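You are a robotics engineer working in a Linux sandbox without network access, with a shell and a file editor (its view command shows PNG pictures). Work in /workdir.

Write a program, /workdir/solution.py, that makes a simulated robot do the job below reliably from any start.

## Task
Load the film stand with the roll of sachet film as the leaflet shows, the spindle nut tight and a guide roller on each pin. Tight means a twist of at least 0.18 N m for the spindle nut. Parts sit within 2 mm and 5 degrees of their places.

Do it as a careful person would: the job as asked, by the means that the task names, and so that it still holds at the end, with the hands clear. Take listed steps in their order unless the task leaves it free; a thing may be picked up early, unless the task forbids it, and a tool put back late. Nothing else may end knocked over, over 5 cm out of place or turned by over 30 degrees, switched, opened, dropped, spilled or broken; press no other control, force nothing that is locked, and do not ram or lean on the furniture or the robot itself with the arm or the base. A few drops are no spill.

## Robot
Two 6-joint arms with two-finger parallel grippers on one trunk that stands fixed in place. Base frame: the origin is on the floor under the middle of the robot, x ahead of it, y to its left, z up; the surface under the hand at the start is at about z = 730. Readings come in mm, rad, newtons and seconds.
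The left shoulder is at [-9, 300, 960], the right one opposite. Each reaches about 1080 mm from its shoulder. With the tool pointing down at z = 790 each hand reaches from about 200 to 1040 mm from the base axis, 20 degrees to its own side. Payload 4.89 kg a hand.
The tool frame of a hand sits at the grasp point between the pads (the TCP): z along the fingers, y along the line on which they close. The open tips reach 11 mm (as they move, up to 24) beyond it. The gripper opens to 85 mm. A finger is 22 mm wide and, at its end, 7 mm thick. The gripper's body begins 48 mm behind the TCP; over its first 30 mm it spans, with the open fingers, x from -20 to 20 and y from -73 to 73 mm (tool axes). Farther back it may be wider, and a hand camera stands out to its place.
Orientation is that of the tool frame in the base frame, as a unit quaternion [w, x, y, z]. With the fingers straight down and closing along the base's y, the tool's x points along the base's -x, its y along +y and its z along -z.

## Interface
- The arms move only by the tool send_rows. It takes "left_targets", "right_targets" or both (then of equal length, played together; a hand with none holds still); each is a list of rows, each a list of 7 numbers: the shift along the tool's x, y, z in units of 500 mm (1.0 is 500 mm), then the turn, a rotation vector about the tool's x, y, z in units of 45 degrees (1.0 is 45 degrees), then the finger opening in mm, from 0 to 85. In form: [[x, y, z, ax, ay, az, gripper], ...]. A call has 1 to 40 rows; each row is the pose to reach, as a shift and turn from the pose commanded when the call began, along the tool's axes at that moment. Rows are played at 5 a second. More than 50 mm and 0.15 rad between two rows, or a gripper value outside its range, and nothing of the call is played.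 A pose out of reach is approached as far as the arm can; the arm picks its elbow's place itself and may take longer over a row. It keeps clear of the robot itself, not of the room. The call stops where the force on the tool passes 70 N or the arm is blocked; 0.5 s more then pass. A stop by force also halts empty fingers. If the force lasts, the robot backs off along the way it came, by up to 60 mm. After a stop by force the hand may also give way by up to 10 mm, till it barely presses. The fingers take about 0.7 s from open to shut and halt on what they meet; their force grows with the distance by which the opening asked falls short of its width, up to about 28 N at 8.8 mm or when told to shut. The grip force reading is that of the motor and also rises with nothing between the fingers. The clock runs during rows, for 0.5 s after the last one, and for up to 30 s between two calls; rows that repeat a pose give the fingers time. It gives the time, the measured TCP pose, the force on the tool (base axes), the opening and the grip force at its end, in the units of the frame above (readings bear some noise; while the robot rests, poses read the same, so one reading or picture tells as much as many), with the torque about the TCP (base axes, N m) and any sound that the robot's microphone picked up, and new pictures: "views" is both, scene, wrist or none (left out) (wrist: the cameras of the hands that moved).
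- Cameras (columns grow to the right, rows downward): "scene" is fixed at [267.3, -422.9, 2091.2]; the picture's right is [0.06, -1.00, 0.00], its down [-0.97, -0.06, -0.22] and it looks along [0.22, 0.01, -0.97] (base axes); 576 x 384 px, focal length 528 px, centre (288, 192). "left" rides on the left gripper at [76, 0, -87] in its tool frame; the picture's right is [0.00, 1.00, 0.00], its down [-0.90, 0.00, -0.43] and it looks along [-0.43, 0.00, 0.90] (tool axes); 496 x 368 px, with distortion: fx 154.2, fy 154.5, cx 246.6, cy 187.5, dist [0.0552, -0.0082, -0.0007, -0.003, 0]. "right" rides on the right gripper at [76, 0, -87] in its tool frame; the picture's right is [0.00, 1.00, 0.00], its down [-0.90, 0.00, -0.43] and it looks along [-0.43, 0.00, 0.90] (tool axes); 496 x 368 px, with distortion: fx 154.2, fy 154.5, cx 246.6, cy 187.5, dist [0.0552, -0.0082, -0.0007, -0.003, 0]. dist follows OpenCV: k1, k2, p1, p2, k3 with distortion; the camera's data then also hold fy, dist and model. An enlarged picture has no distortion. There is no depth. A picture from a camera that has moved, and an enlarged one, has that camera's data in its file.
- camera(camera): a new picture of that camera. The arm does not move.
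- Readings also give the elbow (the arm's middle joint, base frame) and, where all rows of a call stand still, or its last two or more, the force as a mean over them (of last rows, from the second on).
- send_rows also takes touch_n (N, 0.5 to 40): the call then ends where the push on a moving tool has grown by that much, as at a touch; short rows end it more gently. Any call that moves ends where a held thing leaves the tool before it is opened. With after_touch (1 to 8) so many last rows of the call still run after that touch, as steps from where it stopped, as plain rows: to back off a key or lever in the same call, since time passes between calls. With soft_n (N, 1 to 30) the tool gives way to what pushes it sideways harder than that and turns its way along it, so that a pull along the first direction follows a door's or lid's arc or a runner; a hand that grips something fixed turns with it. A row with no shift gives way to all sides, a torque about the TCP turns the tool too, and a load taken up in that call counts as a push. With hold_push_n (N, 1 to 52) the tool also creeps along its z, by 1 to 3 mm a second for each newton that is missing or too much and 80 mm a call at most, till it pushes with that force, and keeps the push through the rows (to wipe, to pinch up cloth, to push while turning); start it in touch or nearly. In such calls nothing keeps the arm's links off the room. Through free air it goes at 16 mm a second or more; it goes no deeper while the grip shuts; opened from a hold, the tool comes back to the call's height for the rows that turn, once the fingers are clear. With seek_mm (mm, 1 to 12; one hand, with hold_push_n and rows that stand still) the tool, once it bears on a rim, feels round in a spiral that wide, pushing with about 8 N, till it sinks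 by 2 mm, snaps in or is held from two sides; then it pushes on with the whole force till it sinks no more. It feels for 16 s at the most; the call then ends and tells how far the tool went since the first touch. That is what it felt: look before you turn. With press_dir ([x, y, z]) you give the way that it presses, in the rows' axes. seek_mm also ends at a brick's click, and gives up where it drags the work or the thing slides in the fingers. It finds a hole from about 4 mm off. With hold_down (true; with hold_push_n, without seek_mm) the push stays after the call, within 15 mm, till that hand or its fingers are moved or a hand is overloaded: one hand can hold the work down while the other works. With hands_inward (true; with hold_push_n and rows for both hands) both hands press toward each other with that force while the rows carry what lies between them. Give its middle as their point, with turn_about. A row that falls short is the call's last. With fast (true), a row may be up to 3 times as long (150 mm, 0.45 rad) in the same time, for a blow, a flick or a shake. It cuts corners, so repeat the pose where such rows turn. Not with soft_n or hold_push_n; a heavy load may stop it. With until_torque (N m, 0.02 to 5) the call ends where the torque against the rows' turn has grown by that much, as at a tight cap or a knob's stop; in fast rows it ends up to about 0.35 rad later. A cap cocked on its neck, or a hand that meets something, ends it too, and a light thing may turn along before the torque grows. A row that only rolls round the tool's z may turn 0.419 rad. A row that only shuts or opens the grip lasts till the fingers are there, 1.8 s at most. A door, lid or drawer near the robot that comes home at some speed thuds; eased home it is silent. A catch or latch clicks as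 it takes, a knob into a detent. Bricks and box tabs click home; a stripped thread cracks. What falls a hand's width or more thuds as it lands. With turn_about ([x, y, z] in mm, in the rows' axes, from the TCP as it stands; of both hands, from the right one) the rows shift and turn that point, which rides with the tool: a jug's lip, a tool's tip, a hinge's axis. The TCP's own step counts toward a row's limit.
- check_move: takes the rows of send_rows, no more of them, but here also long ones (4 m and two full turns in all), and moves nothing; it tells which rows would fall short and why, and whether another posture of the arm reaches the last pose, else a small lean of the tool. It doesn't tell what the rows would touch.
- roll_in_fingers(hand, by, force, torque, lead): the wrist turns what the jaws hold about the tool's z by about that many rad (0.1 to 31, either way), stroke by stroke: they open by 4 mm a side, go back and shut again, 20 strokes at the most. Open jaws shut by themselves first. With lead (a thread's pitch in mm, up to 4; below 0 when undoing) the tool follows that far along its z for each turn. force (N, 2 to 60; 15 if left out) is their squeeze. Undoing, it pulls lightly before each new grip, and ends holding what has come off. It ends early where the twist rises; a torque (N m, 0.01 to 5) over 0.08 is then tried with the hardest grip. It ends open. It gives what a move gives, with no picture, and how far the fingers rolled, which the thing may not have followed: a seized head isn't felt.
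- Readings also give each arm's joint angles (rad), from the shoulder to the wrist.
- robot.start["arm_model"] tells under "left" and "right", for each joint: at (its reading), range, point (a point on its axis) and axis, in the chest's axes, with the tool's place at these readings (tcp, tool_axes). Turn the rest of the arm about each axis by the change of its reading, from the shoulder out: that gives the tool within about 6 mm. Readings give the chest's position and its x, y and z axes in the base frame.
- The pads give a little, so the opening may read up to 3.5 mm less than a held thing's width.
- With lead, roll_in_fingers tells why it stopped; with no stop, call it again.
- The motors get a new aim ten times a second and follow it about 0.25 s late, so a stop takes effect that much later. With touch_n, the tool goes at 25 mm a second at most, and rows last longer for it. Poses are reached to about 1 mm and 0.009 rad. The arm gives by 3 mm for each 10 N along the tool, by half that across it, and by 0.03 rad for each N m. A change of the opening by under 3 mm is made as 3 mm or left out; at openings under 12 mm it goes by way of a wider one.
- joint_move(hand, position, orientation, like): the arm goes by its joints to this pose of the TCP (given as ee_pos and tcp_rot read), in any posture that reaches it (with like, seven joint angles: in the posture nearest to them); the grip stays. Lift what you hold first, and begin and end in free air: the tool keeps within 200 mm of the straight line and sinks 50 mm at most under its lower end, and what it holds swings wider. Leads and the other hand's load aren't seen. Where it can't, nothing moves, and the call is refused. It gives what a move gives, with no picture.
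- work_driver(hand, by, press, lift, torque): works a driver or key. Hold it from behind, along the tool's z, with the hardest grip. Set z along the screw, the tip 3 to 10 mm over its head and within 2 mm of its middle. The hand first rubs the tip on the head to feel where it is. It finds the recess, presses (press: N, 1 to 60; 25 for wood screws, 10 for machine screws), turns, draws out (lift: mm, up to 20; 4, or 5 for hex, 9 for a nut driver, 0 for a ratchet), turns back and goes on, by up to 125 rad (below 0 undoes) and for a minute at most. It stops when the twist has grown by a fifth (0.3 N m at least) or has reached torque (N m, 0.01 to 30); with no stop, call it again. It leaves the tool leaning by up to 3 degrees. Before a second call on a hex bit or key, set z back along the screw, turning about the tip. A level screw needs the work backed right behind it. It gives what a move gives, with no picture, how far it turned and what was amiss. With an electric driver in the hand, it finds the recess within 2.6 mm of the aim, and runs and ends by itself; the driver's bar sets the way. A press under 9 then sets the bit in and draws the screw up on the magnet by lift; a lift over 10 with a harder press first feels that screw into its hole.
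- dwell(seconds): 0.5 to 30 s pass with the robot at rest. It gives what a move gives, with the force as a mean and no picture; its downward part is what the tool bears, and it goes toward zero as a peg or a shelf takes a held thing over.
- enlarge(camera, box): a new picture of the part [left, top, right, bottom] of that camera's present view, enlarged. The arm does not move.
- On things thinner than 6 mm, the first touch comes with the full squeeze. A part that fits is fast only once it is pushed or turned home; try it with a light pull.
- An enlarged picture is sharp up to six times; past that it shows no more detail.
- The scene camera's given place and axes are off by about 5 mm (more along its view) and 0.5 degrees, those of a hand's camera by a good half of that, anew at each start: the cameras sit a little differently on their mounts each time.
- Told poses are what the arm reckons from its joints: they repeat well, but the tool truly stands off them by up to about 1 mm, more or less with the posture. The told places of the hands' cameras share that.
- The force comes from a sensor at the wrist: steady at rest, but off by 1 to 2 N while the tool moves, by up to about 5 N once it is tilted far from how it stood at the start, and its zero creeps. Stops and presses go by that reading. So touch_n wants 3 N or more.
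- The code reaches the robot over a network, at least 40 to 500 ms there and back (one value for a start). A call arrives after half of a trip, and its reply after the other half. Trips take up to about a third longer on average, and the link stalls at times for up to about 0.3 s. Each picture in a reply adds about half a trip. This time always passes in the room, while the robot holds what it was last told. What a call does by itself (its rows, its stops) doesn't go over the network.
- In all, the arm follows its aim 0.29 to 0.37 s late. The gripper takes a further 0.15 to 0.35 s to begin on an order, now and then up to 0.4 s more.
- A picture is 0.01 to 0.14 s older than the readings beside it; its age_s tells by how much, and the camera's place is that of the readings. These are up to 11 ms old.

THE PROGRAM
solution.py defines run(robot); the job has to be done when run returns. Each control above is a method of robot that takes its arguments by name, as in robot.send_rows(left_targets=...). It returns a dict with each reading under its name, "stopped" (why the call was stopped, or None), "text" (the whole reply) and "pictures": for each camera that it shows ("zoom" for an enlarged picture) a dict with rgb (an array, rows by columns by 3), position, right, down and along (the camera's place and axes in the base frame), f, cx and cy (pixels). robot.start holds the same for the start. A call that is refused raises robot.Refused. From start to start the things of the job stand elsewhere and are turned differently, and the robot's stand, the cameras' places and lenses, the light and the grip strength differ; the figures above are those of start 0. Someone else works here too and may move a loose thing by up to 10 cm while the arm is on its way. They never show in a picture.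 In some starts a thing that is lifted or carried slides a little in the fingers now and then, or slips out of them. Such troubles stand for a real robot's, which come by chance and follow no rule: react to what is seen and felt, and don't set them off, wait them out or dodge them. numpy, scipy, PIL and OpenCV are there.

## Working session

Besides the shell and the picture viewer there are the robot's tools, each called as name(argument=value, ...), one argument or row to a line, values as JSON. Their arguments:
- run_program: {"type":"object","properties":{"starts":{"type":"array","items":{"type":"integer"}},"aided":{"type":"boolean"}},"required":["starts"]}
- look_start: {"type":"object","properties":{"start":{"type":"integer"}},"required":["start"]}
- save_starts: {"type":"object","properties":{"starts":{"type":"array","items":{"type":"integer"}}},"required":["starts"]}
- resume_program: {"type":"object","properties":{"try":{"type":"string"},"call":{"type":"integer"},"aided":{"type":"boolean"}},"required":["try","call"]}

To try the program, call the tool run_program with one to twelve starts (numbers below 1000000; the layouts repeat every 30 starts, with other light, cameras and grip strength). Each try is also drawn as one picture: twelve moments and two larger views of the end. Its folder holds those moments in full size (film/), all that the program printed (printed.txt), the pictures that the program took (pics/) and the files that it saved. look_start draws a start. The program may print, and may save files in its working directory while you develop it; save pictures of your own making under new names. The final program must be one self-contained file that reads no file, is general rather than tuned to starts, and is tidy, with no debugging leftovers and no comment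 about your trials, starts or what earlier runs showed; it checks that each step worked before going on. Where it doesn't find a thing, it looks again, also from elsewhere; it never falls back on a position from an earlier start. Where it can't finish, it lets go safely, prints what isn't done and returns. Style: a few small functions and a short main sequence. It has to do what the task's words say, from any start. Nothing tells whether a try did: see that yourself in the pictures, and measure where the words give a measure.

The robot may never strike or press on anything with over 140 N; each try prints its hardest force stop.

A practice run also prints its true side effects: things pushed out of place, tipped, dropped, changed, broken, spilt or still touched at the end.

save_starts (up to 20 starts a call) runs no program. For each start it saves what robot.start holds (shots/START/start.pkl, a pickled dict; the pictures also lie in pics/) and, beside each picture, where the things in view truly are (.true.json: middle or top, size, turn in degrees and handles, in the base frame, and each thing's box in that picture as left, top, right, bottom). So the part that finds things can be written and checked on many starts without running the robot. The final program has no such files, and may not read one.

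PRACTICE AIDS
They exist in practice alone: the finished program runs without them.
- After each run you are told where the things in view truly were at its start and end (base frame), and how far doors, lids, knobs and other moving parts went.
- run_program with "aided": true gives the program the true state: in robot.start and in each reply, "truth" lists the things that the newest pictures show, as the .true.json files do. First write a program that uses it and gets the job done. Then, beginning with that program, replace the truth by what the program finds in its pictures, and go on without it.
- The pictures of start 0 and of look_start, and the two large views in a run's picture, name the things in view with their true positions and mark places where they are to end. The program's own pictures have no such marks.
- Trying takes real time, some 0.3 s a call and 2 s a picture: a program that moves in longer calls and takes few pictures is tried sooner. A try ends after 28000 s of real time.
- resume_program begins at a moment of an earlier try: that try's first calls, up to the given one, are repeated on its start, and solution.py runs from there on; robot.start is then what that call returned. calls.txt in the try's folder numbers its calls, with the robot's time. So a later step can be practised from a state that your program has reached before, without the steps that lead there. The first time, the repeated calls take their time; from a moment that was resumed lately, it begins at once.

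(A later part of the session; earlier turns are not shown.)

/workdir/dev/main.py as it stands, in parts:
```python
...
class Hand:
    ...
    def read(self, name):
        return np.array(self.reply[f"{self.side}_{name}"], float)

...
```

run_program(
  starts=[3802,3810,3815,3822,3827,3833,3847,3856,3863,3869,3874,3891],
)

```text
start 3802: the program ran to its end; ended at 613 s after 354 calls; force stops 0; side effects: none; picture: runs/057_start3802/film.png
truly, at the start (base frame, mm): cork brake ring middle [553.0, -413.0, 744.0], turned 2.0 degrees; flanged hub middle [745.0, -253.0, 750.0], turned 122.0 degrees; film roll middle [537.0, -591.0, 771.0], turned -168.0 degrees; clamping cone middle [752.0, -555.0, 750.0], turned 16.0 degrees; guide roller middle [693.0, -16.0, 771.0], turned -21.0 degrees; guide roller middle [557.0, -223.0, 771.0], turned -83.0 degrees; spindle nut middle [456.0, -464.0, 742.0], turned -65.0 degrees; film stand base middle [635.0, -360.0, 798.0], turned -90.0 degrees; film stand work board middle [625.0, -360.0, 741.0], turned -90.0 degrees
truly, at the end (base frame, mm): cork brake ring middle [635.0, -325.0, 758.0], turned 5.0 degrees; flanged hub middle [636.0, -325.0, 772.0], turned 123.0 degrees; film roll middle [636.0, -325.0, 797.0], turned -168.0 degrees; clamping cone middle [636.0, -325.0, 827.0], turned 13.0 degrees; guide roller middle [657.0, -432.0, 785.0], turned 0.0 degrees; guide roller middle [609.0, -400.0, 785.0], turned -46.0 degrees; spindle nut middle [635.0, -325.0, 846.0], turned -83.0 degrees; film stand base middle [635.0, -360.0, 798.0], turned -90.0 degrees; film stand work board middle [625.0, -360.0, 741.0], turned -90.0 degrees; kitchen scale tare button middle [564.0, 445.0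, 779.0], slid to -0.0 (shut 0.0, open 2.0); kitchen scale middle [650.0, 500.0, 769.0], turned -90.0 degrees
truly, parts that move: kitchen scale tare button slides from 0 (shut) to 2 (open) mm: -0 at the start, -0 to -0 on the way, -0 at the end
The film stand is loaded.

start 3810: the program ran to its end; ended at 642 s after 314 calls; force stops 0; side effects: none; picture: runs/057_start3810/film.png
truly, at the start (base frame, mm): cork brake ring middle [495.0, -167.0, 744.0], turned 96.0 degrees; flanged hub middle [688.0, -134.0, 750.0], turned -106.0 degrees; film roll middle [566.0, -657.0, 771.0], turned 176.0 degrees; clamping cone middle [662.0, -699.0, 750.0], turned 70.0 degrees; guide roller middle [743.0, -278.0, 771.0], turned 5.0 degrees; guide roller middle [558.0, -225.0, 771.0], turned -74.0 degrees; spindle nut middle [732.0, -504.0, 748.0], turned -53.0 degrees; film stand base middle [635.0, -410.0, 798.0], turned -90.0 degrees; film stand work board middle [625.0, -410.0, 741.0], turned -90.0 degrees
truly, at the end (base frame, mm): cork brake ring middle [635.0, -375.0, 758.0], turned 103.0 degrees; flanged hub middle [635.0, -375.0, 772.0], turned -101.0 degrees; film roll middle [636.0, -375.0, 797.0], turned 176.0 degrees; clamping cone middle [635.0, -375.0, 827.0], turned 70.0 degrees; guide roller middle [657.0, -482.0, 785.0], turned 6.0 degrees; guide roller middle [609.0, -450.0, 785.0], turned -44.0 degrees; spindle nut middle [635.0, -375.0, 846.0], turned -69.0 degrees; film stand base middle [635.0, -410.0, 798.0], turned -90.0 degrees; film stand work board middle [625.0, -410.0, 741.0], turned -90.0 degrees; kitchen scale tare button middle [564.0, 395.0, 779.0], slid to -0.0 (shut 0.0, open 2.0); kitchen scale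 middle [650.0, 450.0, 769.0], turned -90.0 degrees
truly, parts that move: kitchen scale tare button slides from 0 (shut) to 2 (open) mm: -0 at the start, -0 to -0 on the way, -0 at the end
The film stand is loaded.

start 3815: the program ran to its end; ended at 538 s after 306 calls; force stops 0; side effects: none; picture: runs/057_start3815/film.png
truly, at the start (base frame, mm): cork brake ring middle [528.0, -121.0, 744.0], turned 90.0 degrees; flanged hub middle [709.0, -97.0, 750.0], turned 28.0 degrees; film roll middle [672.0, -577.0, 771.0], turned -147.0 degrees; clamping cone middle [717.0, -715.0, 750.0], turned -59.0 degrees; guide roller middle [790.0, -245.0, 771.0], turned -158.0 degrees; guide roller middle [561.0, -179.0, 771.0], turned -20.0 degrees; spindle nut middle [578.0, -618.0, 748.0], turned 47.0 degrees; film stand base middle [685.0, -410.0, 798.0], turned -90.0 degrees; film stand work board middle [675.0, -410.0, 741.0], turned -90.0 degrees
truly, at the end (base frame, mm): cork brake ring middle [685.0, -375.0, 758.0], turned 99.0 degrees; flanged hub middle [685.0, -375.0, 772.0], turned 31.0 degrees; film roll middle [685.0, -375.0, 797.0], turned -146.0 degrees; clamping cone middle [685.0, -375.0, 827.0], turned -58.0 degrees; guide roller middle [707.0, -482.0, 785.0], turned -158.0 degrees; guide roller middle [659.0, -450.0, 785.0], turned 10.0 degrees; spindle nut middle [685.0, -375.0, 846.0], turned 24.0 degrees; film stand base middle [685.0, -410.0, 798.0], turned -90.0 degrees; film stand work board middle [675.0, -410.0, 741.0], turned -90.0 degrees; kitchen scale tare button middle [614.0, 395.0, 779.0], slid to -0.0 (shut 0.0, open 2.0)
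truly, parts that move: kitchen scale tare button slides from 0 (shut) to 2 (open) mm: -0 at the start, -0 to -0 on the way, -0 at the end
The film stand is loaded.

start 3822: the program ran to its end; ended at 658 s after 353 calls; force stops 0; side effects: none; picture: runs/057_start3822/film.png
truly, at the start (base frame, mm): cork brake ring middle [562.0, 3.0, 744.0], turned -41.0 degrees; flanged hub middle [674.0, -264.0, 750.0], turned -110.0 degrees; film roll middle [802.0, -647.0, 771.0], turned -159.0 degrees; clamping cone middle [592.0, -665.0, 750.0], turned -124.0 degrees; guide roller middle [769.0, -405.0, 771.0], turned 147.0 degrees; guide roller middle [532.0, -276.0, 771.0], turned 172.0 degrees; spindle nut middle [583.0, -317.0, 748.0], turned 75.0 degrees; film stand base middle [685.0, -410.0, 798.0], turned -90.0 degrees; film stand work board middle [675.0, -410.0, 741.0], turned -90.0 degrees
truly, at the end (base frame, mm): cork brake ring middle [685.0, -375.0, 758.0], turned -39.0 degrees; flanged hub middle [685.0, -375.0, 772.0], turned -109.0 degrees; film roll middle [686.0, -375.0, 797.0], turned -160.0 degrees; clamping cone middle [685.0, -375.0, 827.0], turned -137.0 degrees; guide roller middle [707.0, -482.0, 785.0], turned 148.0 degrees; guide roller middle [659.0, -450.0, 785.0], turned -159.0 degrees; spindle nut middle [685.0, -375.0, 846.0], turned 54.0 degrees; film stand base middle [685.0, -410.0, 798.0], turned -90.0 degrees; film stand work board middle [675.0, -410.0, 741.0], turned -90.0 degrees; kitchen scale tare button middle [614.0, 395.0, 779.0], slid to -0.0 (shut 0.0, open 2.0)
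truly, parts that move: kitchen scale tare button slides from 0 (shut) to 2 (open) mm: -0 at the start, -0 to -0 on the way, -0 at the end
The film stand is loaded.

start 3827: the program ran to its end; ended at 547 s after 334 calls; force stops 0; side effects: none; picture: runs/057_start3827/film.png
truly, at the start (base frame, mm): cork brake ring middle [507.0, -327.0, 744.0], turned 29.0 degrees; flanged hub middle [653.0, -61.0, 750.0], turned -95.0 degrees; film roll middle [491.0, -545.0, 771.0], turned 69.0 degrees; clamping cone middle [545.0, -656.0, 750.0], turned 119.0 degrees; guide roller middle [733.0, -318.0, 771.0], turned -94.0 degrees; guide roller middle [552.0, -99.0, 771.0], turned 69.0 degrees; spindle nut middle [718.0, -433.0, 748.0], turned -35.0 degrees; film stand base middle [635.0, -360.0, 798.0], turned -90.0 degrees; film stand work board middle [625.0, -360.0, 741.0], turned -90.0 degrees
truly, at the end (base frame, mm): cork brake ring middle [635.0, -325.0, 758.0], turned 40.0 degrees; flanged hub middle [635.0, -325.0, 772.0], turned -99.0 degrees; film roll middle [635.0, -325.0, 797.0], turned 69.0 degrees; clamping cone middle [635.0, -325.0, 827.0], turned 121.0 degrees; guide roller middle [657.0, -432.0, 785.0], turned -94.0 degrees; guide roller middle [609.0, -401.0, 785.0], turned 99.0 degrees; spindle nut middle [635.0, -325.0, 846.0], turned -59.0 degrees; film stand base middle [635.0, -360.0, 798.0], turned -90.0 degrees; film stand work board middle [625.0, -360.0, 741.0], turned -90.0 degrees; kitchen scale middle [650.0, 500.0, 769.0], turned -90.0 degrees
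The film stand is loaded.

start 3833: the program ran to its end; ended at 530 s after 310 calls; force stops 0; side effects: none; picture: runs/057_start3833/film.png
truly, at the start (base frame, mm): cork brake ring middle [486.0, 23.0, 744.0], turned 123.0 degrees; flanged hub middle [737.0, -110.0, 750.0], turned -85.0 degrees; film roll middle [535.0, -352.0, 771.0], turned -159.0 degrees; clamping cone middle [728.0, -537.0, 750.0], turned 31.0 degrees; guide roller middle [771.0, -294.0, 771.0], turned -14.0 degrees; guide roller middle [520.0, -269.0, 771.0], turned 50.0 degrees; spindle nut middle [625.0, -525.0, 748.0], turned -113.0 degrees; film stand base middle [635.0, -360.0, 798.0], turned -90.0 degrees; film stand work board middle [625.0, -360.0, 741.0], turned -90.0 degrees
truly, at the end (base frame, mm): cork brake ring middle [635.0, -325.0, 758.0], turned 124.0 degrees; flanged hub middle [635.0, -325.0, 772.0], turned -81.0 degrees; film roll middle [635.0, -325.0, 797.0], turned -159.0 degrees; clamping cone middle [635.0, -325.0, 827.0], turned 31.0 degrees; guide roller middle [657.0, -432.0, 785.0], turned -14.0 degrees; guide roller middle [609.0, -400.0, 785.0], turned 80.0 degrees; spindle nut middle [635.0, -325.0, 846.0], turned -135.0 degrees; film stand base middle [635.0, -360.0, 798.0], turned -90.0 degrees; film stand work board middle [625.0, -360.0, 741.0], turned -90.0 degrees; kitchen scale tare button middle [564.0, 445.0, 779.0], slid to -0.0 (shut 0.0, open 2.0); kitchen scale middle [650.0, 500.0, 769.0], turned -90.0 degrees
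truly, parts that move: kitchen scale tare button slides from 0 (shut) to 2 (open) mm: -0 at the start, -0 to -0 on the way, -0 at the end
The film stand is loaded.

start 3847: the program ran to its end; ended at 615 s after 309 calls; force stops 0; side effects: none; picture: runs/057_start3847/film.png
truly, at the start (base frame, mm): cork brake ring middle [543.0, 57.0, 744.0], turned 7.0 degrees; flanged hub middle [746.0, -275.0, 750.0], turned 114.0 degrees; film roll middle [554.0, -572.0, 771.0], turned -3.0 degrees; clamping cone middle [480.0, -550.0, 750.0], turned 75.0 degrees; guide roller middle [753.0, -98.0, 771.0], turned -90.0 degrees; guide roller middle [505.0, -252.0, 771.0], turned 99.0 degrees; spindle nut middle [707.0, -637.0, 748.0], turned -58.0 degrees; film stand base middle [635.0, -360.0, 798.0], turned -90.0 degrees; film stand work board middle [625.0, -360.0, 741.0], turned -90.0 degrees
truly, at the end (base frame, mm): cork brake ring middle [635.0, -324.0, 758.0], turned 12.0 degrees; flanged hub middle [635.0, -325.0, 772.0], turned 115.0 degrees; film roll middle [636.0, -325.0, 797.0], turned -4.0 degrees; clamping cone middle [635.0, -325.0, 827.0], turned 75.0 degrees; guide roller middle [657.0, -432.0, 785.0], turned -101.0 degrees; guide roller middle [609.0, -400.0, 785.0], turned 129.0 degrees; spindle nut middle [635.0, -325.0, 846.0], turned -79.0 degrees; film stand base middle [635.0, -360.0, 798.0], turned -90.0 degrees; film stand work board middle [625.0, -360.0, 741.0], turned -90.0 degrees; kitchen scale tare button middle [564.0, 445.0, 779.0], slid to -0.0 (shut 0.0, open 2.0); kitchen scale middle [650.0, 500.0, 769.0], turned -90.0 degrees
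truly, parts that move: kitchen scale tare button slides from 0 (shut) to 2 (open) mm: -0 at the start, -0 to -0 on the way, -0 at the end
The film stand is loaded.

start 3856: the program ran to its end; ended at 572 s after 313 calls; force stops 0; side effects: none; picture: runs/057_start3856/film.png
truly, at the start (base frame, mm): cork brake ring middle [469.0, -152.0, 744.0], turned -73.0 degrees; flanged hub middle [662.0, -144.0, 750.0], turned -36.0 degrees; film roll middle [499.0, -520.0, 771.0], turned -57.0 degrees; clamping cone middle [666.0, -667.0, 750.0], turned 80.0 degrees; guide roller middle [733.0, -181.0, 771.0], turned -30.0 degrees; guide roller middle [533.0, -30.0, 771.0], turned -21.0 degrees; spindle nut middle [529.0, -747.0, 748.0], turned 13.0 degrees; film stand base middle [635.0, -460.0, 798.0], turned -90.0 degrees; film stand work board middle [625.0, -460.0, 741.0], turned -90.0 degrees
truly, at the end (base frame, mm): cork brake ring middle [635.0, -425.0, 758.0], turned -82.0 degrees; flanged hub middle [636.0, -425.0, 772.0], turned -34.0 degrees; film roll middle [636.0, -425.0, 797.0], turned -57.0 degrees; clamping cone middle [636.0, -425.0, 827.0], turned 79.0 degrees; guide roller middle [657.0, -532.0, 785.0], turned -31.0 degrees; guide roller middle [609.0, -500.0, 785.0], turned 11.0 degrees; spindle nut middle [635.0, -425.0, 846.0], turned -9.0 degrees; film stand base middle [635.0, -460.0, 798.0], turned -90.0 degrees; film stand work board middle [625.0, -460.0, 741.0], turned -90.0 degrees; kitchen scale tare button middle [564.0, 345.0, 779.0], slid to -0.0 (shut 0.0, open 2.0); kitchen scale middle [650.0, 400.0, 769.0], turned -90.0 degrees
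truly, parts that move: kitchen scale tare button slides from 0 (shut) to 2 (open) mm: -0 at the start, -0 to -0 on the way, -0 at the end
The film stand is loaded.

start 3863: the program ran to its end; ended at 660 s after 313 calls; force stops 0; side effects: none; picture: runs/057_start3863/film.png
truly, at the start (base frame, mm): cork brake ring middle [486.0, 23.0, 744.0], turned 123.0 degrees; flanged hub middle [737.0, -110.0, 750.0], turned -85.0 degrees; film roll middle [535.0, -352.0, 771.0], turned -159.0 degrees; clamping cone middle [728.0, -537.0, 750.0], turned 31.0 degrees; guide roller middle [771.0, -294.0, 771.0], turned -14.0 degrees; guide roller middle [520.0, -269.0, 771.0], turned 50.0 degrees; spindle nut middle [625.0, -525.0, 748.0], turned -113.0 degrees; film stand base middle [635.0, -360.0, 798.0], turned -90.0 degrees; film stand work board middle [625.0, -360.0, 741.0], turned -90.0 degrees
truly, at the end (base frame, mm): cork brake ring middle [635.0, -325.0, 758.0], turned 126.0 degrees; flanged hub middle [636.0, -325.0, 772.0], turned -82.0 degrees; film roll middle [636.0, -325.0, 797.0], turned -158.0 degrees; clamping cone middle [636.0, -325.0, 827.0], turned 31.0 degrees; guide roller middle [657.0, -432.0, 785.0], turned -14.0 degrees; guide roller middle [609.0, -400.0, 785.0], turned 81.0 degrees; spindle nut middle [635.0, -325.0, 846.0], turned -134.0 degrees; film stand base middle [635.0, -360.0, 798.0], turned -90.0 degrees; film stand work board middle [625.0, -360.0, 741.0], turned -90.0 degrees; kitchen scale tare button middle [564.0, 445.0, 779.0], slid to -0.0 (shut 0.0, open 2.0); kitchen scale middle [650.0, 500.0, 769.0], turned -90.0 degrees
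truly, parts that move: kitchen scale tare button slides from 0 (shut) to 2 (open) mm: -0 at the start, -0 to -0 on the way, -0 at the end
The film stand is loaded.

start 3869: the program ran to its end; ended at 544 s after 333 calls; force stops 0; side effects: none; picture: runs/057_start3869/film.png
truly, at the start (base frame, mm): cork brake ring middle [473.0, -61.0, 744.0], turned 114.0 degrees; flanged hub middle [658.0, -68.0, 750.0], turned 136.0 degrees; film roll middle [609.0, -773.0, 771.0], turned -89.0 degrees; clamping cone middle [467.0, -471.0, 750.0], turned 56.0 degrees; guide roller middle [774.0, -196.0, 771.0], turned -40.0 degrees; guide roller middle [586.0, 17.0, 771.0], turned -56.0 degrees; spindle nut middle [555.0, -480.0, 748.0], turned 5.0 degrees; film stand base middle [635.0, -410.0, 798.0], turned -90.0 degrees; film stand work board middle [625.0, -410.0, 741.0], turned -90.0 degrees
truly, at the end (base frame, mm): cork brake ring middle [635.0, -375.0, 758.0], turned 116.0 degrees; flanged hub middle [635.0, -375.0, 772.0], turned 135.0 degrees; film roll middle [635.0, -375.0, 797.0], turned -89.0 degrees; clamping cone middle [635.0, -375.0, 827.0], turned 56.0 degrees; guide roller middle [657.0, -482.0, 785.0], turned -40.0 degrees; guide roller middle [609.0, -450.0, 785.0], turned -26.0 degrees; spindle nut middle [635.0, -375.0, 846.0], turned -17.0 degrees; film stand base middle [635.0, -410.0, 798.0], turned -90.0 degrees; film stand work board middle [625.0, -410.0, 741.0], turned -90.0 degrees; kitchen scale tare button middle [564.0, 395.0, 779.0], slid to -0.0 (shut 0.0, open 2.0); kitchen scale middle [650.0, 450.0, 769.0], turned -90.0 degrees
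truly, parts that move: kitchen scale tare button slides from 0 (shut) to 2 (open) mm: -0 at the start, -0 to -0 on the way, -0 at the end
The film stand is loaded.

start 3874: the program ran to its end; ended at 621 s after 380 calls; force stops 0; side effects: none; picture: runs/057_start3874/film.png
truly, at the start (base frame, mm): cork brake ring middle [572.0, -37.0, 744.0], turned -53.0 degrees; flanged hub middle [611.0, -206.0, 750.0], turned 50.0 degrees; film roll middle [527.0, -457.0, 771.0], turned -22.0 degrees; clamping cone middle [561.0, -785.0, 750.0], turned 142.0 degrees; guide roller middle [756.0, -491.0, 771.0], turned -153.0 degrees; guide roller middle [537.0, -172.0, 771.0], turned 119.0 degrees; spindle nut middle [677.0, -791.0, 748.0], turned 142.0 degrees
truly, at the end (base frame, mm): cork brake ring middle [635.0, -425.0, 758.0], turned -56.0 degrees; flanged hub middle [635.0, -425.0, 772.0], turned 56.0 degrees; film roll middle [636.0, -425.0, 797.0], turned -15.0 degrees; clamping cone middle [635.0, -425.0, 827.0], turned 143.0 degrees; guide roller middle [657.0, -532.0, 785.0], turned -152.0 degrees; guide roller middle [609.0, -500.0, 785.0], turned 150.0 degrees; spindle nut middle [635.0, -425.0, 846.0], turned 122.0 degrees; film stand base middle [635.0, -460.0, 798.0], turned -90.0 degrees; film stand work board middle [625.0, -460.0, 741.0], turned -90.0 degrees; kitchen scale tare button middle [564.0, 345.0, 779.0], slid to -0.0 (shut 0.0, open 2.0); kitchen scale middle [650.0, 400.0, 769.0], turned -90.0 degrees
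truly, parts that move: kitchen scale tare button slides from 0 (shut) to 2 (open) mm: -0 at the start, -0 to -0 on the way, -0 at the end
The film stand is loaded.

start 3891: the program ran to its end; ended at 591 s after 304 calls; force stops 0; side effects: none; picture: runs/057_start3891/film.png
truly, at the start (base frame, mm): cork brake ring middle [558.0, -113.0, 744.0], turned -21.0 degrees; flanged hub middle [644.0, -172.0, 750.0], turned 144.0 degrees; film roll middle [701.0, -625.0, 771.0], turned -22.0 degrees; clamping cone middle [667.0, -701.0, 750.0], turned 104.0 degrees; guide roller middle [728.0, -381.0, 771.0], turned -51.0 degrees; guide roller middle [528.0, -317.0, 771.0], turned -174.0 degrees; spindle nut middle [630.0, -635.0, 748.0], turned -74.0 degrees; film stand base middle [635.0, -410.0, 798.0], turned -90.0 degrees; film stand work board middle [625.0, -410.0, 741.0], turned -90.0 degrees
truly, at the end (base frame, mm): cork brake ring middle [635.0, -375.0, 758.0], turned -19.0 degrees; flanged hub middle [635.0, -375.0, 772.0], turned 146.0 degrees; film roll middle [635.0, -375.0, 797.0], turned -22.0 degrees; clamping cone middle [635.0, -375.0, 827.0], turned 103.0 degrees; guide roller middle [657.0, -482.0, 785.0], turned -56.0 degrees; guide roller middle [609.0, -450.0, 785.0], turned -143.0 degrees; spindle nut middle [635.0, -375.0, 846.0], turned -101.0 degrees; film stand base middle [635.0, -410.0, 798.0], turned -90.0 degrees; film stand work board middle [625.0, -410.0, 741.0], turned -90.0 degrees; kitchen scale tare button middle [564.0, 395.0, 779.0], slid to -0.0 (shut 0.0, open 2.0); kitchen scale middle [650.0, 450.0, 769.0], turned -90.0 degrees
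truly, parts that move: kitchen scale tare button slides from 0 (shut) to 2 (open) mm: -0 at the start, -0 to -0 on the way, -0 at the end
The film stand is loaded.
```

```bash
cd /workdir && cp dev/main.py solution.py && python3 -c "import ast;ast.parse(open('solution.py').read());print('ok')" && wc -l solution.py && grep -n "open(\|imwrite\|\.save\|truth\|pickle\|print(" solution.py; python3 dev/sum.py 057 | tail -40
```

```text
ok
917 solution.py
913:        print("The film stand is loaded.")
915:        print(f"Not done: {', '.join(part.name for part, _ in todo)} ({trouble}).")
3802 | ring z0.7, hub z0.9, roll z1.3, cone z0.3, nut z8.7, tight, thud, T(a move was stopped: stopped in row 6 (right hand): the held @519), roller z2.4, roller z1.9, 613s
3810 | ring z0.4, hub z0.2, roll z0.8, cone z-0.1, nut z8.2, tight, roller z2., roller z1.5, 642s
3815 | ring z0., hub z0.5, roll z0.6, cone z-0.3, nut z8.3, tight, roller z1.3, roller z1.1, 538s
3822 | ring z0.1, hub z0.1, roll z0.6, T(the clamping cone is no longer where it was seen@227), cone z-0.3, nut z7.9, tight, roller z1.2, roller z0.9, 658s
3827 | ring z0.2, T(the flanged hub is no longer where it was seen@80), hub z0.5, roll z0.6, cone z0.1, nut z8.5, tight, tight, roller z1.1, roller z0.9, 547s
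3833 | ring z0.4, hub z0.4, roll z0.8, cone z0.1, nut z8.5, tight, roller z1.2, roller z0.8, 530s
3847 | ring z0.2, hub z0., roll z0.4, cone z-0.1, nut z8.1, tight, roller z1.3, roller z0.8, 615s
3856 | ring z0.4, hub z0.4, roll z0.8, cone z-0.2, nut z8.2, tight, tight, roller z1.5, roller z1.2, 572s
3863 | ring z0.3, hub z0.4, roll z0.8, cone z-0.1, nut z8.4, tight, roller z1.6, roller z0.9, 660s
3869 | ring z0.7, hub z0.9, roll z1., cone z0.2, nut z8.6, tight, tight, roller z1.7, roller z1.3, 544s
3874 | ring z0.7, T(a move was stopped: stopped in row 4 (right hand): the held @107), hub z0.6, T(a move was stopped: stopped in row 6 (right hand): the held @184), roll slid5 z1., cone z-0.3, nut z8.3, tight, tight, roller slid2 z2.3, roller z1.7, 621s
3891 | ring z0.4, hub z0.5, roll z0.7, cone z-0.1, nut z8.4, tight, roller z2.1, roller z1.7, 591s
```

```bash
cd /workdir && sed -n 1,470p solution.py
```

```text
"""Load the film stand: brake ring, hub, film roll, cone and nut on the spindle, a guide roller on each pin.

The right hand does the work. It measures the stand and the parts by fitting their outlines to the pictures
of its camera. Lengths are in mm and places are in the base frame, unless said otherwise.
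"""
from collections import namedtuple
from contextlib import suppress
from functools import lru_cache
from itertools import product

import cv2
import numpy as np
from scipy.spatial.transform import Rotation

UP = np.array([0.0, 0.0, 1.0])
PLATE_HEIGHT = 754.0    # roughly, until the hand has touched the stand
CRUISE = 945.0          # at this height of the TCP, a held part passes over everything on the table
STANDOFF = 45.0         # from this far back the hand looks at a part before it takes it
SEATED = 4.0            # a part that is seen less far than this above its seat is home
MOUNTING_LEAN = 60      # degrees: a part gripped farther than this from its axis has to be turned over first
NUT_TORQUE = 0.25       # N m that the wrist has to feel at the nut
LAST_TORQUE = 0.38      # N m of the last turn, if the fingers can give that much
NUT_PITCH = 1.25
THREAD_LENGTH = 7.5     # the nut stands this far above its seat when it is put on


class Trouble(Exception):
    """A step did not come out as it should."""


class OutOfReach(Trouble):
    """The arm went as far as it could, short of the pose asked."""


# ---------------------------------------------------------------- geometry

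def unit(v):
    return v / np.maximum(np.linalg.norm(v, axis=-1, keepdims=True), 1e-9)


def spin(vector):
    return Rotation.from_rotvec(vector).as_matrix()


def angle(a, b):
    return np.degrees(np.arccos(np.clip(a @ b, -1, 1)))


def turn_onto(a, b, limit=180.0):
    """The shortest turn from direction a towards b, by no more than limit degrees."""
    return spin(unit(np.cross(a, b)) * np.radians(min(angle(a, b), limit)))


def facing(yaw=0.0, lean=0.0):
    """Tool axes with the fingers down, leaning about the line on which they close, turned about the vertical."""
    return spin(np.radians(yaw) * UP) @ spin([0, np.pi - np.radians(lean), 0])


class Pose(namedtuple("Pose", "at axes")):
    def __matmul__(self, other):
        return Pose(self.place(other.at), self.axes @ other.axes)

    def place(self, points):
        return self.at + np.asarray(points, float) @ self.axes.T

    def local(self, points):
        return (points - self.at) @ self.axes

    def inverse(self):
        return Pose(-self.at @ self.axes, self.axes.T)

    def shifted(self, by):
        return Pose(self.at + by, self.axes)

    def flipped(self):
        return Pose(self.at, self.axes * [1, -1, -1])

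    @property
    def axis(self):
        return self.axes[:, 2]


# ---------------------------------------------------------------- the things

class Lathe:
    """A round body, given by its profile of (radius, height) from the bottom up and the radius of its bore."""

    def __init__(self, profile, bore=0.0):
        self.profile, self.bore = np.array(profile, float), bore
        self.bottom, self.top = self.profile[[0, -1], 1]
        self.walls = [(low, high) for low, high in zip(profile, profile[1:]) if high[1] > low[1]]
        circles = profile + ([(bore, self.bottom), (bore, self.top)] if bore else [])
        r, z, a = np.array([(r, z, a) for r, z in circles
                            for a in np.linspace(0, 2 * np.pi, int(np.clip(3 * r, 24, 64)), endpoint=False)]).T
        self.rims = np.c_[r * np.cos(a), r * np.sin(a), z]
        self.rim_tangents = np.c_[-np.sin(a), np.cos(a), 0 * a]

    def radius(self, z):
        return np.interp(z, self.profile[:, 1], self.profile[:, 0], left=0, right=0)

    def distance(self, points):
        """How near the nearest of the points comes to the body."""
        r, z = np.hypot(points[:, 0], points[:, 1]), points[:, 2]
        return min(np.hypot(np.maximum(r - max(r0, r1), 0), z - z.clip(z0, z1)).min()
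                   for (r0, z0), (r1, z1) in self.walls)

    def edges(self, eye):
        """Points and tangents of the rims and flanks that show from the eye."""
        points, tangents = [self.rims], [self.rim_tangents]
        for (r0, z0), (r1, z1) in self.walls:
            cosine = (r0 + (r1 - r0) * (eye[2] - z0) / (z1 - z0)) / (np.hypot(*eye[:2]) + 1e-9)
            if abs(cosine) < 1:
                count = max(2, int((z1 - z0) / 2.5))
                for a in np.arctan2(eye[1], eye[0]) + np.array([-1, 1]) * np.arccos(cosine):
                    low, high = (np.array([r * np.cos(a), r * np.sin(a), z]) for r, z in ((r0, z0), (r1, z1)))
                    points.append(low + np.outer((np.arange(count) + 0.5) / count, high - low))
                    tangents.append(np.tile(high - low, (count, 1)))
        points, tangents = np.vstack(points), np.vstack(tangents)
        sight = points[:, None] + np.geomspace(0.3, 80, 24)[:, None] * unit(eye - points)[:, None]
        r = np.hypot(sight[..., 0], sight[..., 1])
        seen = ~((r < self.radius(sight[..., 2]) - 0.03) & (r > self.bore + 0.03)).any(axis=1)
        return points[seen], tangents[seen]


Hold = namedtuple("Hold", "lean twist height width")    # the tool leans from a part's axis and twists about its own


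class Part(Lathe):
    """It is gripped at the height waist, bite deep in the fingers; its middle ends seat above the plate."""

    def __init__(self, name, profile, bore, waist, bite, seat):
        super().__init__(profile, bore)
        self.name, self.waist, self.bite, self.seat = name, waist, bite, seat
        self.width = 2 * self.radius(waist)
        self.reversible = np.allclose(self.profile[::-1] * [1, -1], self.profile)

    def holds(self):
        """The ways to hold it, the best first: by the waist, by the widest place to turn it over, by the two faces."""
        widest = np.mean(max(self.walls), axis=0)[1]
        ends = [self.top - 7] if self.top > 20 else []
        for lean in (0, 12, 25, 45, 90, 72, 108, 125, 135, 160, 180):
            for height in [self.waist if lean <= MOUNTING_LEAN else widest] + ends:
                yield Hold(lean, 0, height, 2 * self.radius(height))
        yield Hold(90, 90, 0, self.top - self.bottom)


class Stand:
    """The plate with the spindle and the two pins, measured from the foot of the spindle."""
    CORNERS = np.array([[-50, -130, 0], [50, -130, 0], [50, 60, 0], [-50, 60, 0]], float)
    BEVEL = 1.5
    TIPS = np.array([[0, 0, 102], [-26, -75, 54], [22, -107, 54]], float)
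    RODS = [Lathe([(4, -102), (4, -2.5), (3, 0)])] + 2 * [Lathe([(3, -54), (3, -2.5), (1.2, 0)])]
    PEGS = np.array([[50, 145, -2], [-70, 315, -2]], float)
    PEG = Lathe([(3, -12), (3, 0)])

    def edges(self, eye):
        """Points and tangents of the rods' outlines and of the plate's far edges."""
        points, tangents = [], []
        for tip, rod in zip(self.TIPS, self.RODS):
            p, t = rod.edges(eye - tip)
            keep = p[:, 2] > rod.bottom + 8
            points.append(p[keep] + tip)
            tangents.append(t[keep])
        for a, b in zip(self.CORNERS, np.roll(self.CORNERS, -1, axis=0)):
            outward = np.cross(unit(b - a), UP)
            if (eye - a) @ outward < 0:
                bevel = self.BEVEL * (unit(np.cross(b - a, eye - a)) - outward - UP)
                points.append(a + bevel + np.outer(np.linspace(0.06, 0.94, 30), b - a))
                tangents.append(np.tile(b - a, (30, 1)))
        return np.vstack(points), np.vstack(tangents)


STAND = Stand()
RING = Part("brake ring", [(18, -4), (18, 4)], 4.3, waist=0.5, bite=3, seat=4)
HUB = Part("flanged hub", [(30, -10.5), (30, -6.5), (12.3, -6.5), (12.3, 5.5), (10, 10.5)], 4.3,
           waist=0, bite=5, seat=18.5)
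ROLL = Part("film roll", [(15, -31), (15, -30), (27, -30), (27, 30), (15, 30), (15, 31)], 12.6,
            waist=8, bite=5, seat=43)
CONE = Part("clamping cone", [(10, -10.5), (12.3, -5.5), (12.3, 0.5), (22, 0.5), (22, 10.5)], 4.3,
            waist=6, bite=3, seat=73.5)
NUT = Part("spindle nut", [(9, -8), (9, -4), (14, -4), (14, 8)], 4.3, waist=1.5, bite=5, seat=92)
ROLLER = Part("guide roller", [(10, -31), (10, 31)], 3.3, waist=10, bite=5, seat=31)
STEPS = [(RING, 0), (HUB, 0), (ROLL, 0), (CONE, 0), (NUT, 0), (ROLLER, 1), (ROLLER, 2)]    # part and rod


class Bench:
    """What is known of the table: the stand on its board, and lists of (body, pose) of what else is there."""
    WALL = -744

    def __init__(self, stand):
        self.stand, self.loose, self.failed_grasps = stand, [], []
        bodies = zip(STAND.RODS + 2 * [STAND.PEG], stand.place([*STAND.TIPS, *STAND.PEGS]))
        self.fixed = [(body, Pose(at, np.eye(3))) for body, at in bodies]

    def tip(self, rod):
        return self.stand.place(STAND.TIPS[rod])

    def seat(self, part, rod):
        return Pose(np.r_[self.tip(rod)[:2], self.stand.at[2] + part.seat], np.eye(3))

    def floor(self, points, margin=0.0):
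        """The height of the table, the board or the plate under each point."""
        x, y, _ = np.moveaxis(self.stand.local(points), -1, 0)
        board = (abs(x + 10) < 160 + margin) & (abs(y + 35) < 450 + margin)
        plate = (abs(x) < 50 + margin) & (abs(y + 35) < 95 + margin)
        return self.stand.at[2] - 24 + 10 * board + 14 * plate

    def within(self, point):
        """Whether the point lies over the table, in front of the leaflet."""
        x, y, _ = self.stand.local(point)
        return -430 < x < 165 and self.WALL < y < 620

    def lookout(self, point):
        """The place on the board's level nearest to the point over which the hand keeps clear of the side wall."""
        x, y, _ = self.stand.local(point)
        return self.stand.place([x, max(y, self.WALL + 140), -14])

    def resting(self, part, pose):
        rims = pose.place(part.rims)
        return pose.shifted((self.floor(rims) - rims[:, 2]).max() * UP)

    def has_failed(self, tool):
        return any(np.linalg.norm(tool.at - other.at) < 8 and np.linalg.norm(tool.axes - other.axes) < 0.2
                   for other in self.failed_grasps)

    def headroom(self, points):
        return (points[:, 2] - self.floor(points, 2.0)).min()

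    def room(self, points, ignore=None):
        """How near the points come to the leaflet, the side wall and the bodies, but for a loose one at ignore."""
        x, y, z = self.stand.local(points).T
        others = [item for item in self.loose if ignore is None or np.linalg.norm(item[1].at - ignore) > 15]
        return min((175 + 0.5 * z - x).min(), (y - self.WALL).min(),
                   *(body.distance(pose.local(points)) for body, pose in self.fixed + others))


# ---------------------------------------------------------------- measuring in pictures

LENS = Pose(np.array([76.3, 0.0, -87.9]), spin([0, -0.4447, 0]) @ spin(np.pi / 2 * UP))    # in the tool's frame
PART_SLACK = np.r_[3, 3, 3, 0.1, 0.1, 0, np.zeros(6)]
STAND_SLACK = np.r_[3, 3, 0, 0, 0, 0.02, 3, 3, 3, 0.005, 0.005, 0.005]


class View:
    """An undistorted picture; fix is the shift and turn from the told camera pose to the true one."""

    def __init__(self, picture, fix=np.zeros(6)):
        axes = Rotation.from_matrix([picture["right"], picture["down"], picture["along"]]).as_matrix()
        self.told, self.fix = Pose(np.array(picture["position"], float), axes.T), fix
        self.f, self.centre = picture["f"], np.array([picture["cx"], picture["cy"]]) - 0.5
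        self.rgb = picture["rgb"].astype(np.float32)
        self.size = np.array(self.rgb.shape[1::-1])
        self.tone = cv2.GaussianBlur(np.sqrt(self.rgb + 8), (0, 0), 0.8)
        self.light = np.log(cv2.GaussianBlur(self.rgb, (0, 0), 0.8) + 5)

    @property
    def tool(self):
        """The pose of the hand that took the picture; steadier than its own reading."""
        return self.told @ LENS.inverse()

    def camera(self, change=0.0):
        fix = self.fix + change
        return self.told @ Pose(fix[:3], spin(fix[3:]))

    def project(self, points, change=0.0):
        local = self.camera(change).local(points)
        return local[..., :2] / np.maximum(local[..., 2:], 1) * self.f + self.centre

    def onto_plane(self, pixels, height):
        camera = self.camera()
        rays = np.concatenate([(pixels - self.centre) / self.f, np.ones_like(pixels[..., :1])], -1) @ camera.axes.T
        return camera.at + rays * (height - camera.at[2]) / np.minimum(rays[..., 2:], -0.05)

    def shows(self, pixels):
        return ((pixels > 3) & (pixels < self.size - 4)).all(axis=-1)

    def silhouette(self, body, pose):
        a = np.linspace(0, 2 * np.pi, 20, endpoint=False)
        r, z = body.profile.T[..., None]
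        rims = self.project(pose.place(np.stack([r * np.cos(a), r * np.sin(a), z + 0 * a], -1)))
        mask = np.zeros(self.rgb.shape[:2], np.uint8)
        for pair in zip(rims, rims[1:]):
            cv2.fillConvexPoly(mask, cv2.convexHull((4 * np.vstack(pair)).clip(-2e4, 2e4).astype(np.int32)), 1, shift=2)
        return mask

    def outline(self, shape, pose):
        """The shape's edge points that lie in the picture, with their pixels and the edges' normals there."""
        points, tangents = shape.edges(pose.local(self.camera().at))
        pixels = self.project(pose.place(points))
        along = unit(self.project(pose.place(points + 0.01 * unit(tangents))) - pixels)
        inside = self.shows(pixels)
        return points[inside], pixels[inside], along[inside, ::-1] * [1, -1]

    def snap(self, pixels, normals, reach):
        """How far along each normal the picture's edge lies, and a weight for how clear it is."""
        if not len(pixels):
            return np.zeros(0), np.zeros(0)
        steps = np.arange(-reach - 1, reach + 1.01, 0.5)
        lines = (pixels[:, None] + steps[:, None] * normals[:, None]).astype(np.float32)
        along = (normals[:, None, ::-1] * [1, -1]).astype(np.float32)
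        profile = np.mean([cv2.remap(self.tone, lines + aside * along, None, cv2.INTER_LINEAR,
                                     borderMode=cv2.BORDER_REPLICATE) for aside in (-1.5, 0, 1.5)], axis=0)
        slope, steps = np.linalg.norm(profile[:, 2:] - profile[:, :-2], axis=2), steps[1:-1]
        best = np.argmax((slope * np.exp(-0.5 * (steps / reach) ** 2))[:, 1:-1], axis=1) + 1
        before, peak, after = (slope[np.arange(len(best)), best + k] for k in (-1, 0, 1))
        found = (peak >= before) & (peak >= after)
        offsets = steps[best] + found * 0.25 * (before - after) / np.minimum(before - 2 * peak + after, -1e-6)
        return offsets, found * np.clip(peak / 0.5, 0, 1) ** 2


def agreement(shape, pose, view):
    """The share of the outline that lies on edges of the picture."""
    _, pixels, normals = view.outline(shape, pose)
    offsets, weights = view.snap(pixels, normals, 3)
    return np.sum(weights * (np.abs(offsets) < 1.3)) / max(len(pixels), 40)


def slide(shape, pose, view, span):
    """Shift the pose across the line of sight, by up to span, to where its outline best lies on edges."""
    _, pixels, normals = view.outline(shape, pose)
    if not len(pixels):
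        return pose
    scale = view.f / view.camera().local(pose.at)[2]
    stride = max(1.5, span * scale / 20)
    blurred = cv2.GaussianBlur(view.tone, (0, 0), 0.5 * stride)
    gx, gy = (cv2.Sobel(blurred, -1, *order) * stride / 8 for order in ((1, 0), (0, 1)))
    xx, xy, yy = (gx * gx).sum(2), (gx * gy).sum(2), (gy * gy).sum(2)
    field = np.dstack([xx - yy, 2 * xy]) / (xx + yy + 0.3)[..., None]
    shifts = np.array(list(product(np.arange(-span * scale, span * scale + 1e-6, stride), repeat=2)))
    values = cv2.remap(field, (shifts[:, None] + pixels).astype(np.float32), None, cv2.INTER_LINEAR)
    scores = np.sum(values * np.c_[normals[:, 0] ** 2 - normals[:, 1] ** 2, 2 * normals.prod(axis=1)], axis=(1, 2))
    return pose.shifted(view.camera().axes[:, :2] @ shifts[scores.argmax()] / scale)


def refine(shape, pose, views, reaches, slack):
    """Draw the outline onto the nearest edges; slack tells how freely the pose and the cameras' fix may change."""
    free = np.diag(slack)[slack > 0]
    for reach in reaches:
        marks = [(view, *view.outline(shape, pose)) for view in views]
        offsets, weights = np.hstack([view.snap(pixels, normals, reach) for view, _, pixels, normals in marks])

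        def moved(change):
            return Pose(pose.at + change[:3], pose.axes @ spin(change[3:6]))

        def shifts(change):
            return np.hstack([((view.project(moved(change).place(points), change[6:]) - pixels) * normals).sum(1)
                              for view, points, pixels, normals in marks])

        jacobian = np.array([shifts(1e-3 * way) / 1e-3 for way in free]).T
        step, damping = np.zeros(len(free)), (0.5 * reach) ** 2 * np.eye(len(free))
        for _ in range(8):
            trust = weights / (1 + ((offsets - jacobian @ step) / (0.3 * reach)) ** 2)
            step = np.linalg.solve(jacobian.T @ (jacobian * trust[:, None]) + damping, jacobian.T @ (trust * offsets))
        pose = moved(step @ free)
        for view in views:
            view.fix = view.fix + (step @ free)[6:]
    return pose


def best_fit(part, guesses, view, span=6.0, least=0.42):
    """The best pose that grows out of the guesses, the first one being favoured; None if the part isn't there."""
    fits = [refine(part, slide(part, guess, view, span), [view], (8, 5, 3, 2, 2), PART_SLACK) for guess in guesses]
    scores = [agreement(part, fit, view) - 0.05 * (k > 0) for k, fit in enumerate(fits)]
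    return fits[np.argmax(scores)] if max(scores) > least else None


# ---------------------------------------------------------------- spotting things by their colour

ATTITUDES = [spin(np.radians(tilt) * np.array([np.cos(a), np.sin(a), 0]))
             for tilt, count in ((0, 1), (20, 8), (42, 12), (65, 12), (90, 24), (140, 12), (180, 1))
             for a in np.arange(count) * 2 * np.pi / count]


def blobs(mask):
    mask = cv2.morphologyEx(mask.astype(np.uint8), cv2.MORPH_OPEN, np.ones((3, 3), np.uint8))
    return cv2.findContours(mask, cv2.RETR_EXTERNAL, cv2.CHAIN_APPROX_NONE)[0]


def centroid(mask):
    moments = cv2.moments(mask, True)
    return np.array([moments["m10"], moments["m01"]]) / max(moments["m00"], 1)


def spot_stand(view):
    """The stand, as the rectangle of the plate's size that is bluer than the wood around it; None if there is none."""
    blueness = view.light[..., 2] - view.light[..., 0]
    found = []
    for contour in (contour for level in np.arange(-0.3, 0.4, 0.1) for contour in blobs(blueness > level)):
        rim = view.onto_plane(contour[:, 0].astype(float), PLATE_HEIGHT)[:, :2].astype(np.float32)
        middle, sides, yaw = cv2.minAreaRect(rim)
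        yaw = (yaw + 90 * (sides[0] > sides[1]) + 90) % 180 - 90
        error = np.abs(np.sort(sides) - [100, 190]).max()
        if error < 25 and cv2.contourArea(rim) > 0.7 * 100 * 190 and middle[0] > 350:
            plate = Pose(np.array([*middle, PLATE_HEIGHT]), spin(np.radians(yaw) * UP))
            strips = plate.place([[(side * x, y, 0) for side in (-1, 1) for y in range(-80, 81, 10)] for x in (30, 66)])
            u, v = np.clip(view.project(strips), 0, view.size - 1).astype(int).T
            on, beside = np.median(blueness[v, u], axis=0)
            if 0.45 < on - beside < 0.9:
                found.append((error, Pose(plate.place(-STAND.CORNERS.mean(axis=0)), plate.axes)))
    return min(found, key=lambda item: item[0])[1] if found else None


def tints(view, bench):
    """For each part, the pixels that have its colour, judged against the wood, and that nothing known explains."""
    pixels = np.stack(np.meshgrid(*map(np.arange, view.size)), -1).astype(float)
    board = bench.stand.at[2] - 14
    ground = view.onto_plane(pixels, board)
    light = view.light - np.median(view.light[abs(bench.floor(ground) - board) < 1], axis=0)
    red, yellow, bright = light[..., 0] - light[..., 1], light[..., 1] - light[..., 2], light.mean(axis=2)
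    depth, across, _ = np.moveaxis(bench.stand.local(ground), -1, 0)
    paper = (abs(depth + 152) < 14) & (abs(across - 340) < 72) | (depth > 160)    # the board's label, the leaflet
    contrast = cv2.morphologyEx(bright, cv2.MORPH_TOPHAT, np.ones((41, 41)))
    grey = (red > -0.22) & (red < -0.06) & (yellow < 0.05) & (red + yellow > -0.48)
    white = grey & (yellow < -0.1) & (bright > 0.1)
    glint = (red < -0.05) & (bright + yellow > 0.25) & (contrast + yellow.clip(0) > 0.3)
    brass = (yellow > 0.25) & (yellow > 1.8 * red) | (white | glint) & ~paper
    dark = (abs(red) < 0.2) & (abs(yellow) < 0.3) & (bright < -1.05) & (across > bench.WALL + 30)
    masks = {RING: (red > 0.13) & (yellow > 0.12) & (yellow < 2.2 * red),
             HUB: dark | grey & (yellow < -0.13) & (bright < -0.15),
             ROLL: grey & (bright > -0.9),
             CONE: (red > 0.25) & (yellow < 0.2 * red),
             NUT: brass,
             ROLLER: brass}
    known = sum(view.silhouette(*item) for item in bench.fixed)
    for side in (-1, 1):
        finger = hull(85)[(hull(85)[:, 2] > -45) & (side * hull(85)[:, 1] > 0)]
        cv2.fillConvexPoly(known, cv2.convexHull(view.project(view.tool.place(finger)).astype(np.int32)), 1)
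    free = (cv2.dilate(known, np.ones((5, 5), np.uint8)) == 0) & (depth < 200)
    return {part: cv2.morphologyEx(np.uint8(mask & free), cv2.MORPH_CLOSE, np.ones((3, 3), np.uint8))
            for part, mask in masks.items()}


def match_blob(view, bench, part, blob):
    """How well the part, in the best of its attitudes, covers the blob; its likeliest poses and the upright one."""
    matches, middle = [], centroid(blob)
    for axes in ATTITUDES:
        if part.reversible and axes[2, 2] < -0.1:
            continue
        aim, pose = middle, Pose(bench.stand.at, axes)
        for _ in range(3):
            for _ in range(2):
                pose = bench.resting(part, Pose(view.onto_plane(aim, pose.at[2]), axes))
            mask = view.silhouette(part, pose)
            aim = aim + middle - centroid(mask)
        overlap = np.count_nonzero(mask & blob) / np.count_nonzero(mask | blob)
        matches.append((overlap + 0.06 * (axes[2, 2] > 0.99), pose))
    best = sorted(matches, key=lambda match: -match[0])[:7]
    return best[0][0], [pose for _, pose in best + matches[:1]]


def spot_parts(view, bench):
    """The loose parts in the view as (score, part, likely poses), the surest first."""
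    found = []
    for part, mask in tints(view, bench).items():
        for contour in blobs(mask):
            blob = cv2.drawContours(np.zeros_like(mask), [contour], 0, 1, -1)
            upright = Pose(view.onto_plane(centroid(blob), bench.stand.at[2]), np.eye(3))
            if 0.2 < np.count_nonzero(blob) / max(np.count_nonzero(view.silhouette(part, upright)), 1) < 4:
                found.append((*match_blob(view, bench, part, blob), part, blob > 0))
    found.sort(key=lambda item: -item[0])
    return [(score, part, poses) for score, poses, part, blob in found if score > 0.5 and bench.within(poses[0].at)
            and not any(rival > score + 0.03 and other[blob].mean() > 0.5 for rival, _, _, other in found)]


# ---------------------------------------------------------------- the hand

PLAIN_POSTURE = [0.0, 0.2, 0.0, 1.8, 2.0, 1.57, 0.0]    # joint angles: elbow up, fingers down, wrist mid-range


def tip_reach(gap):
```

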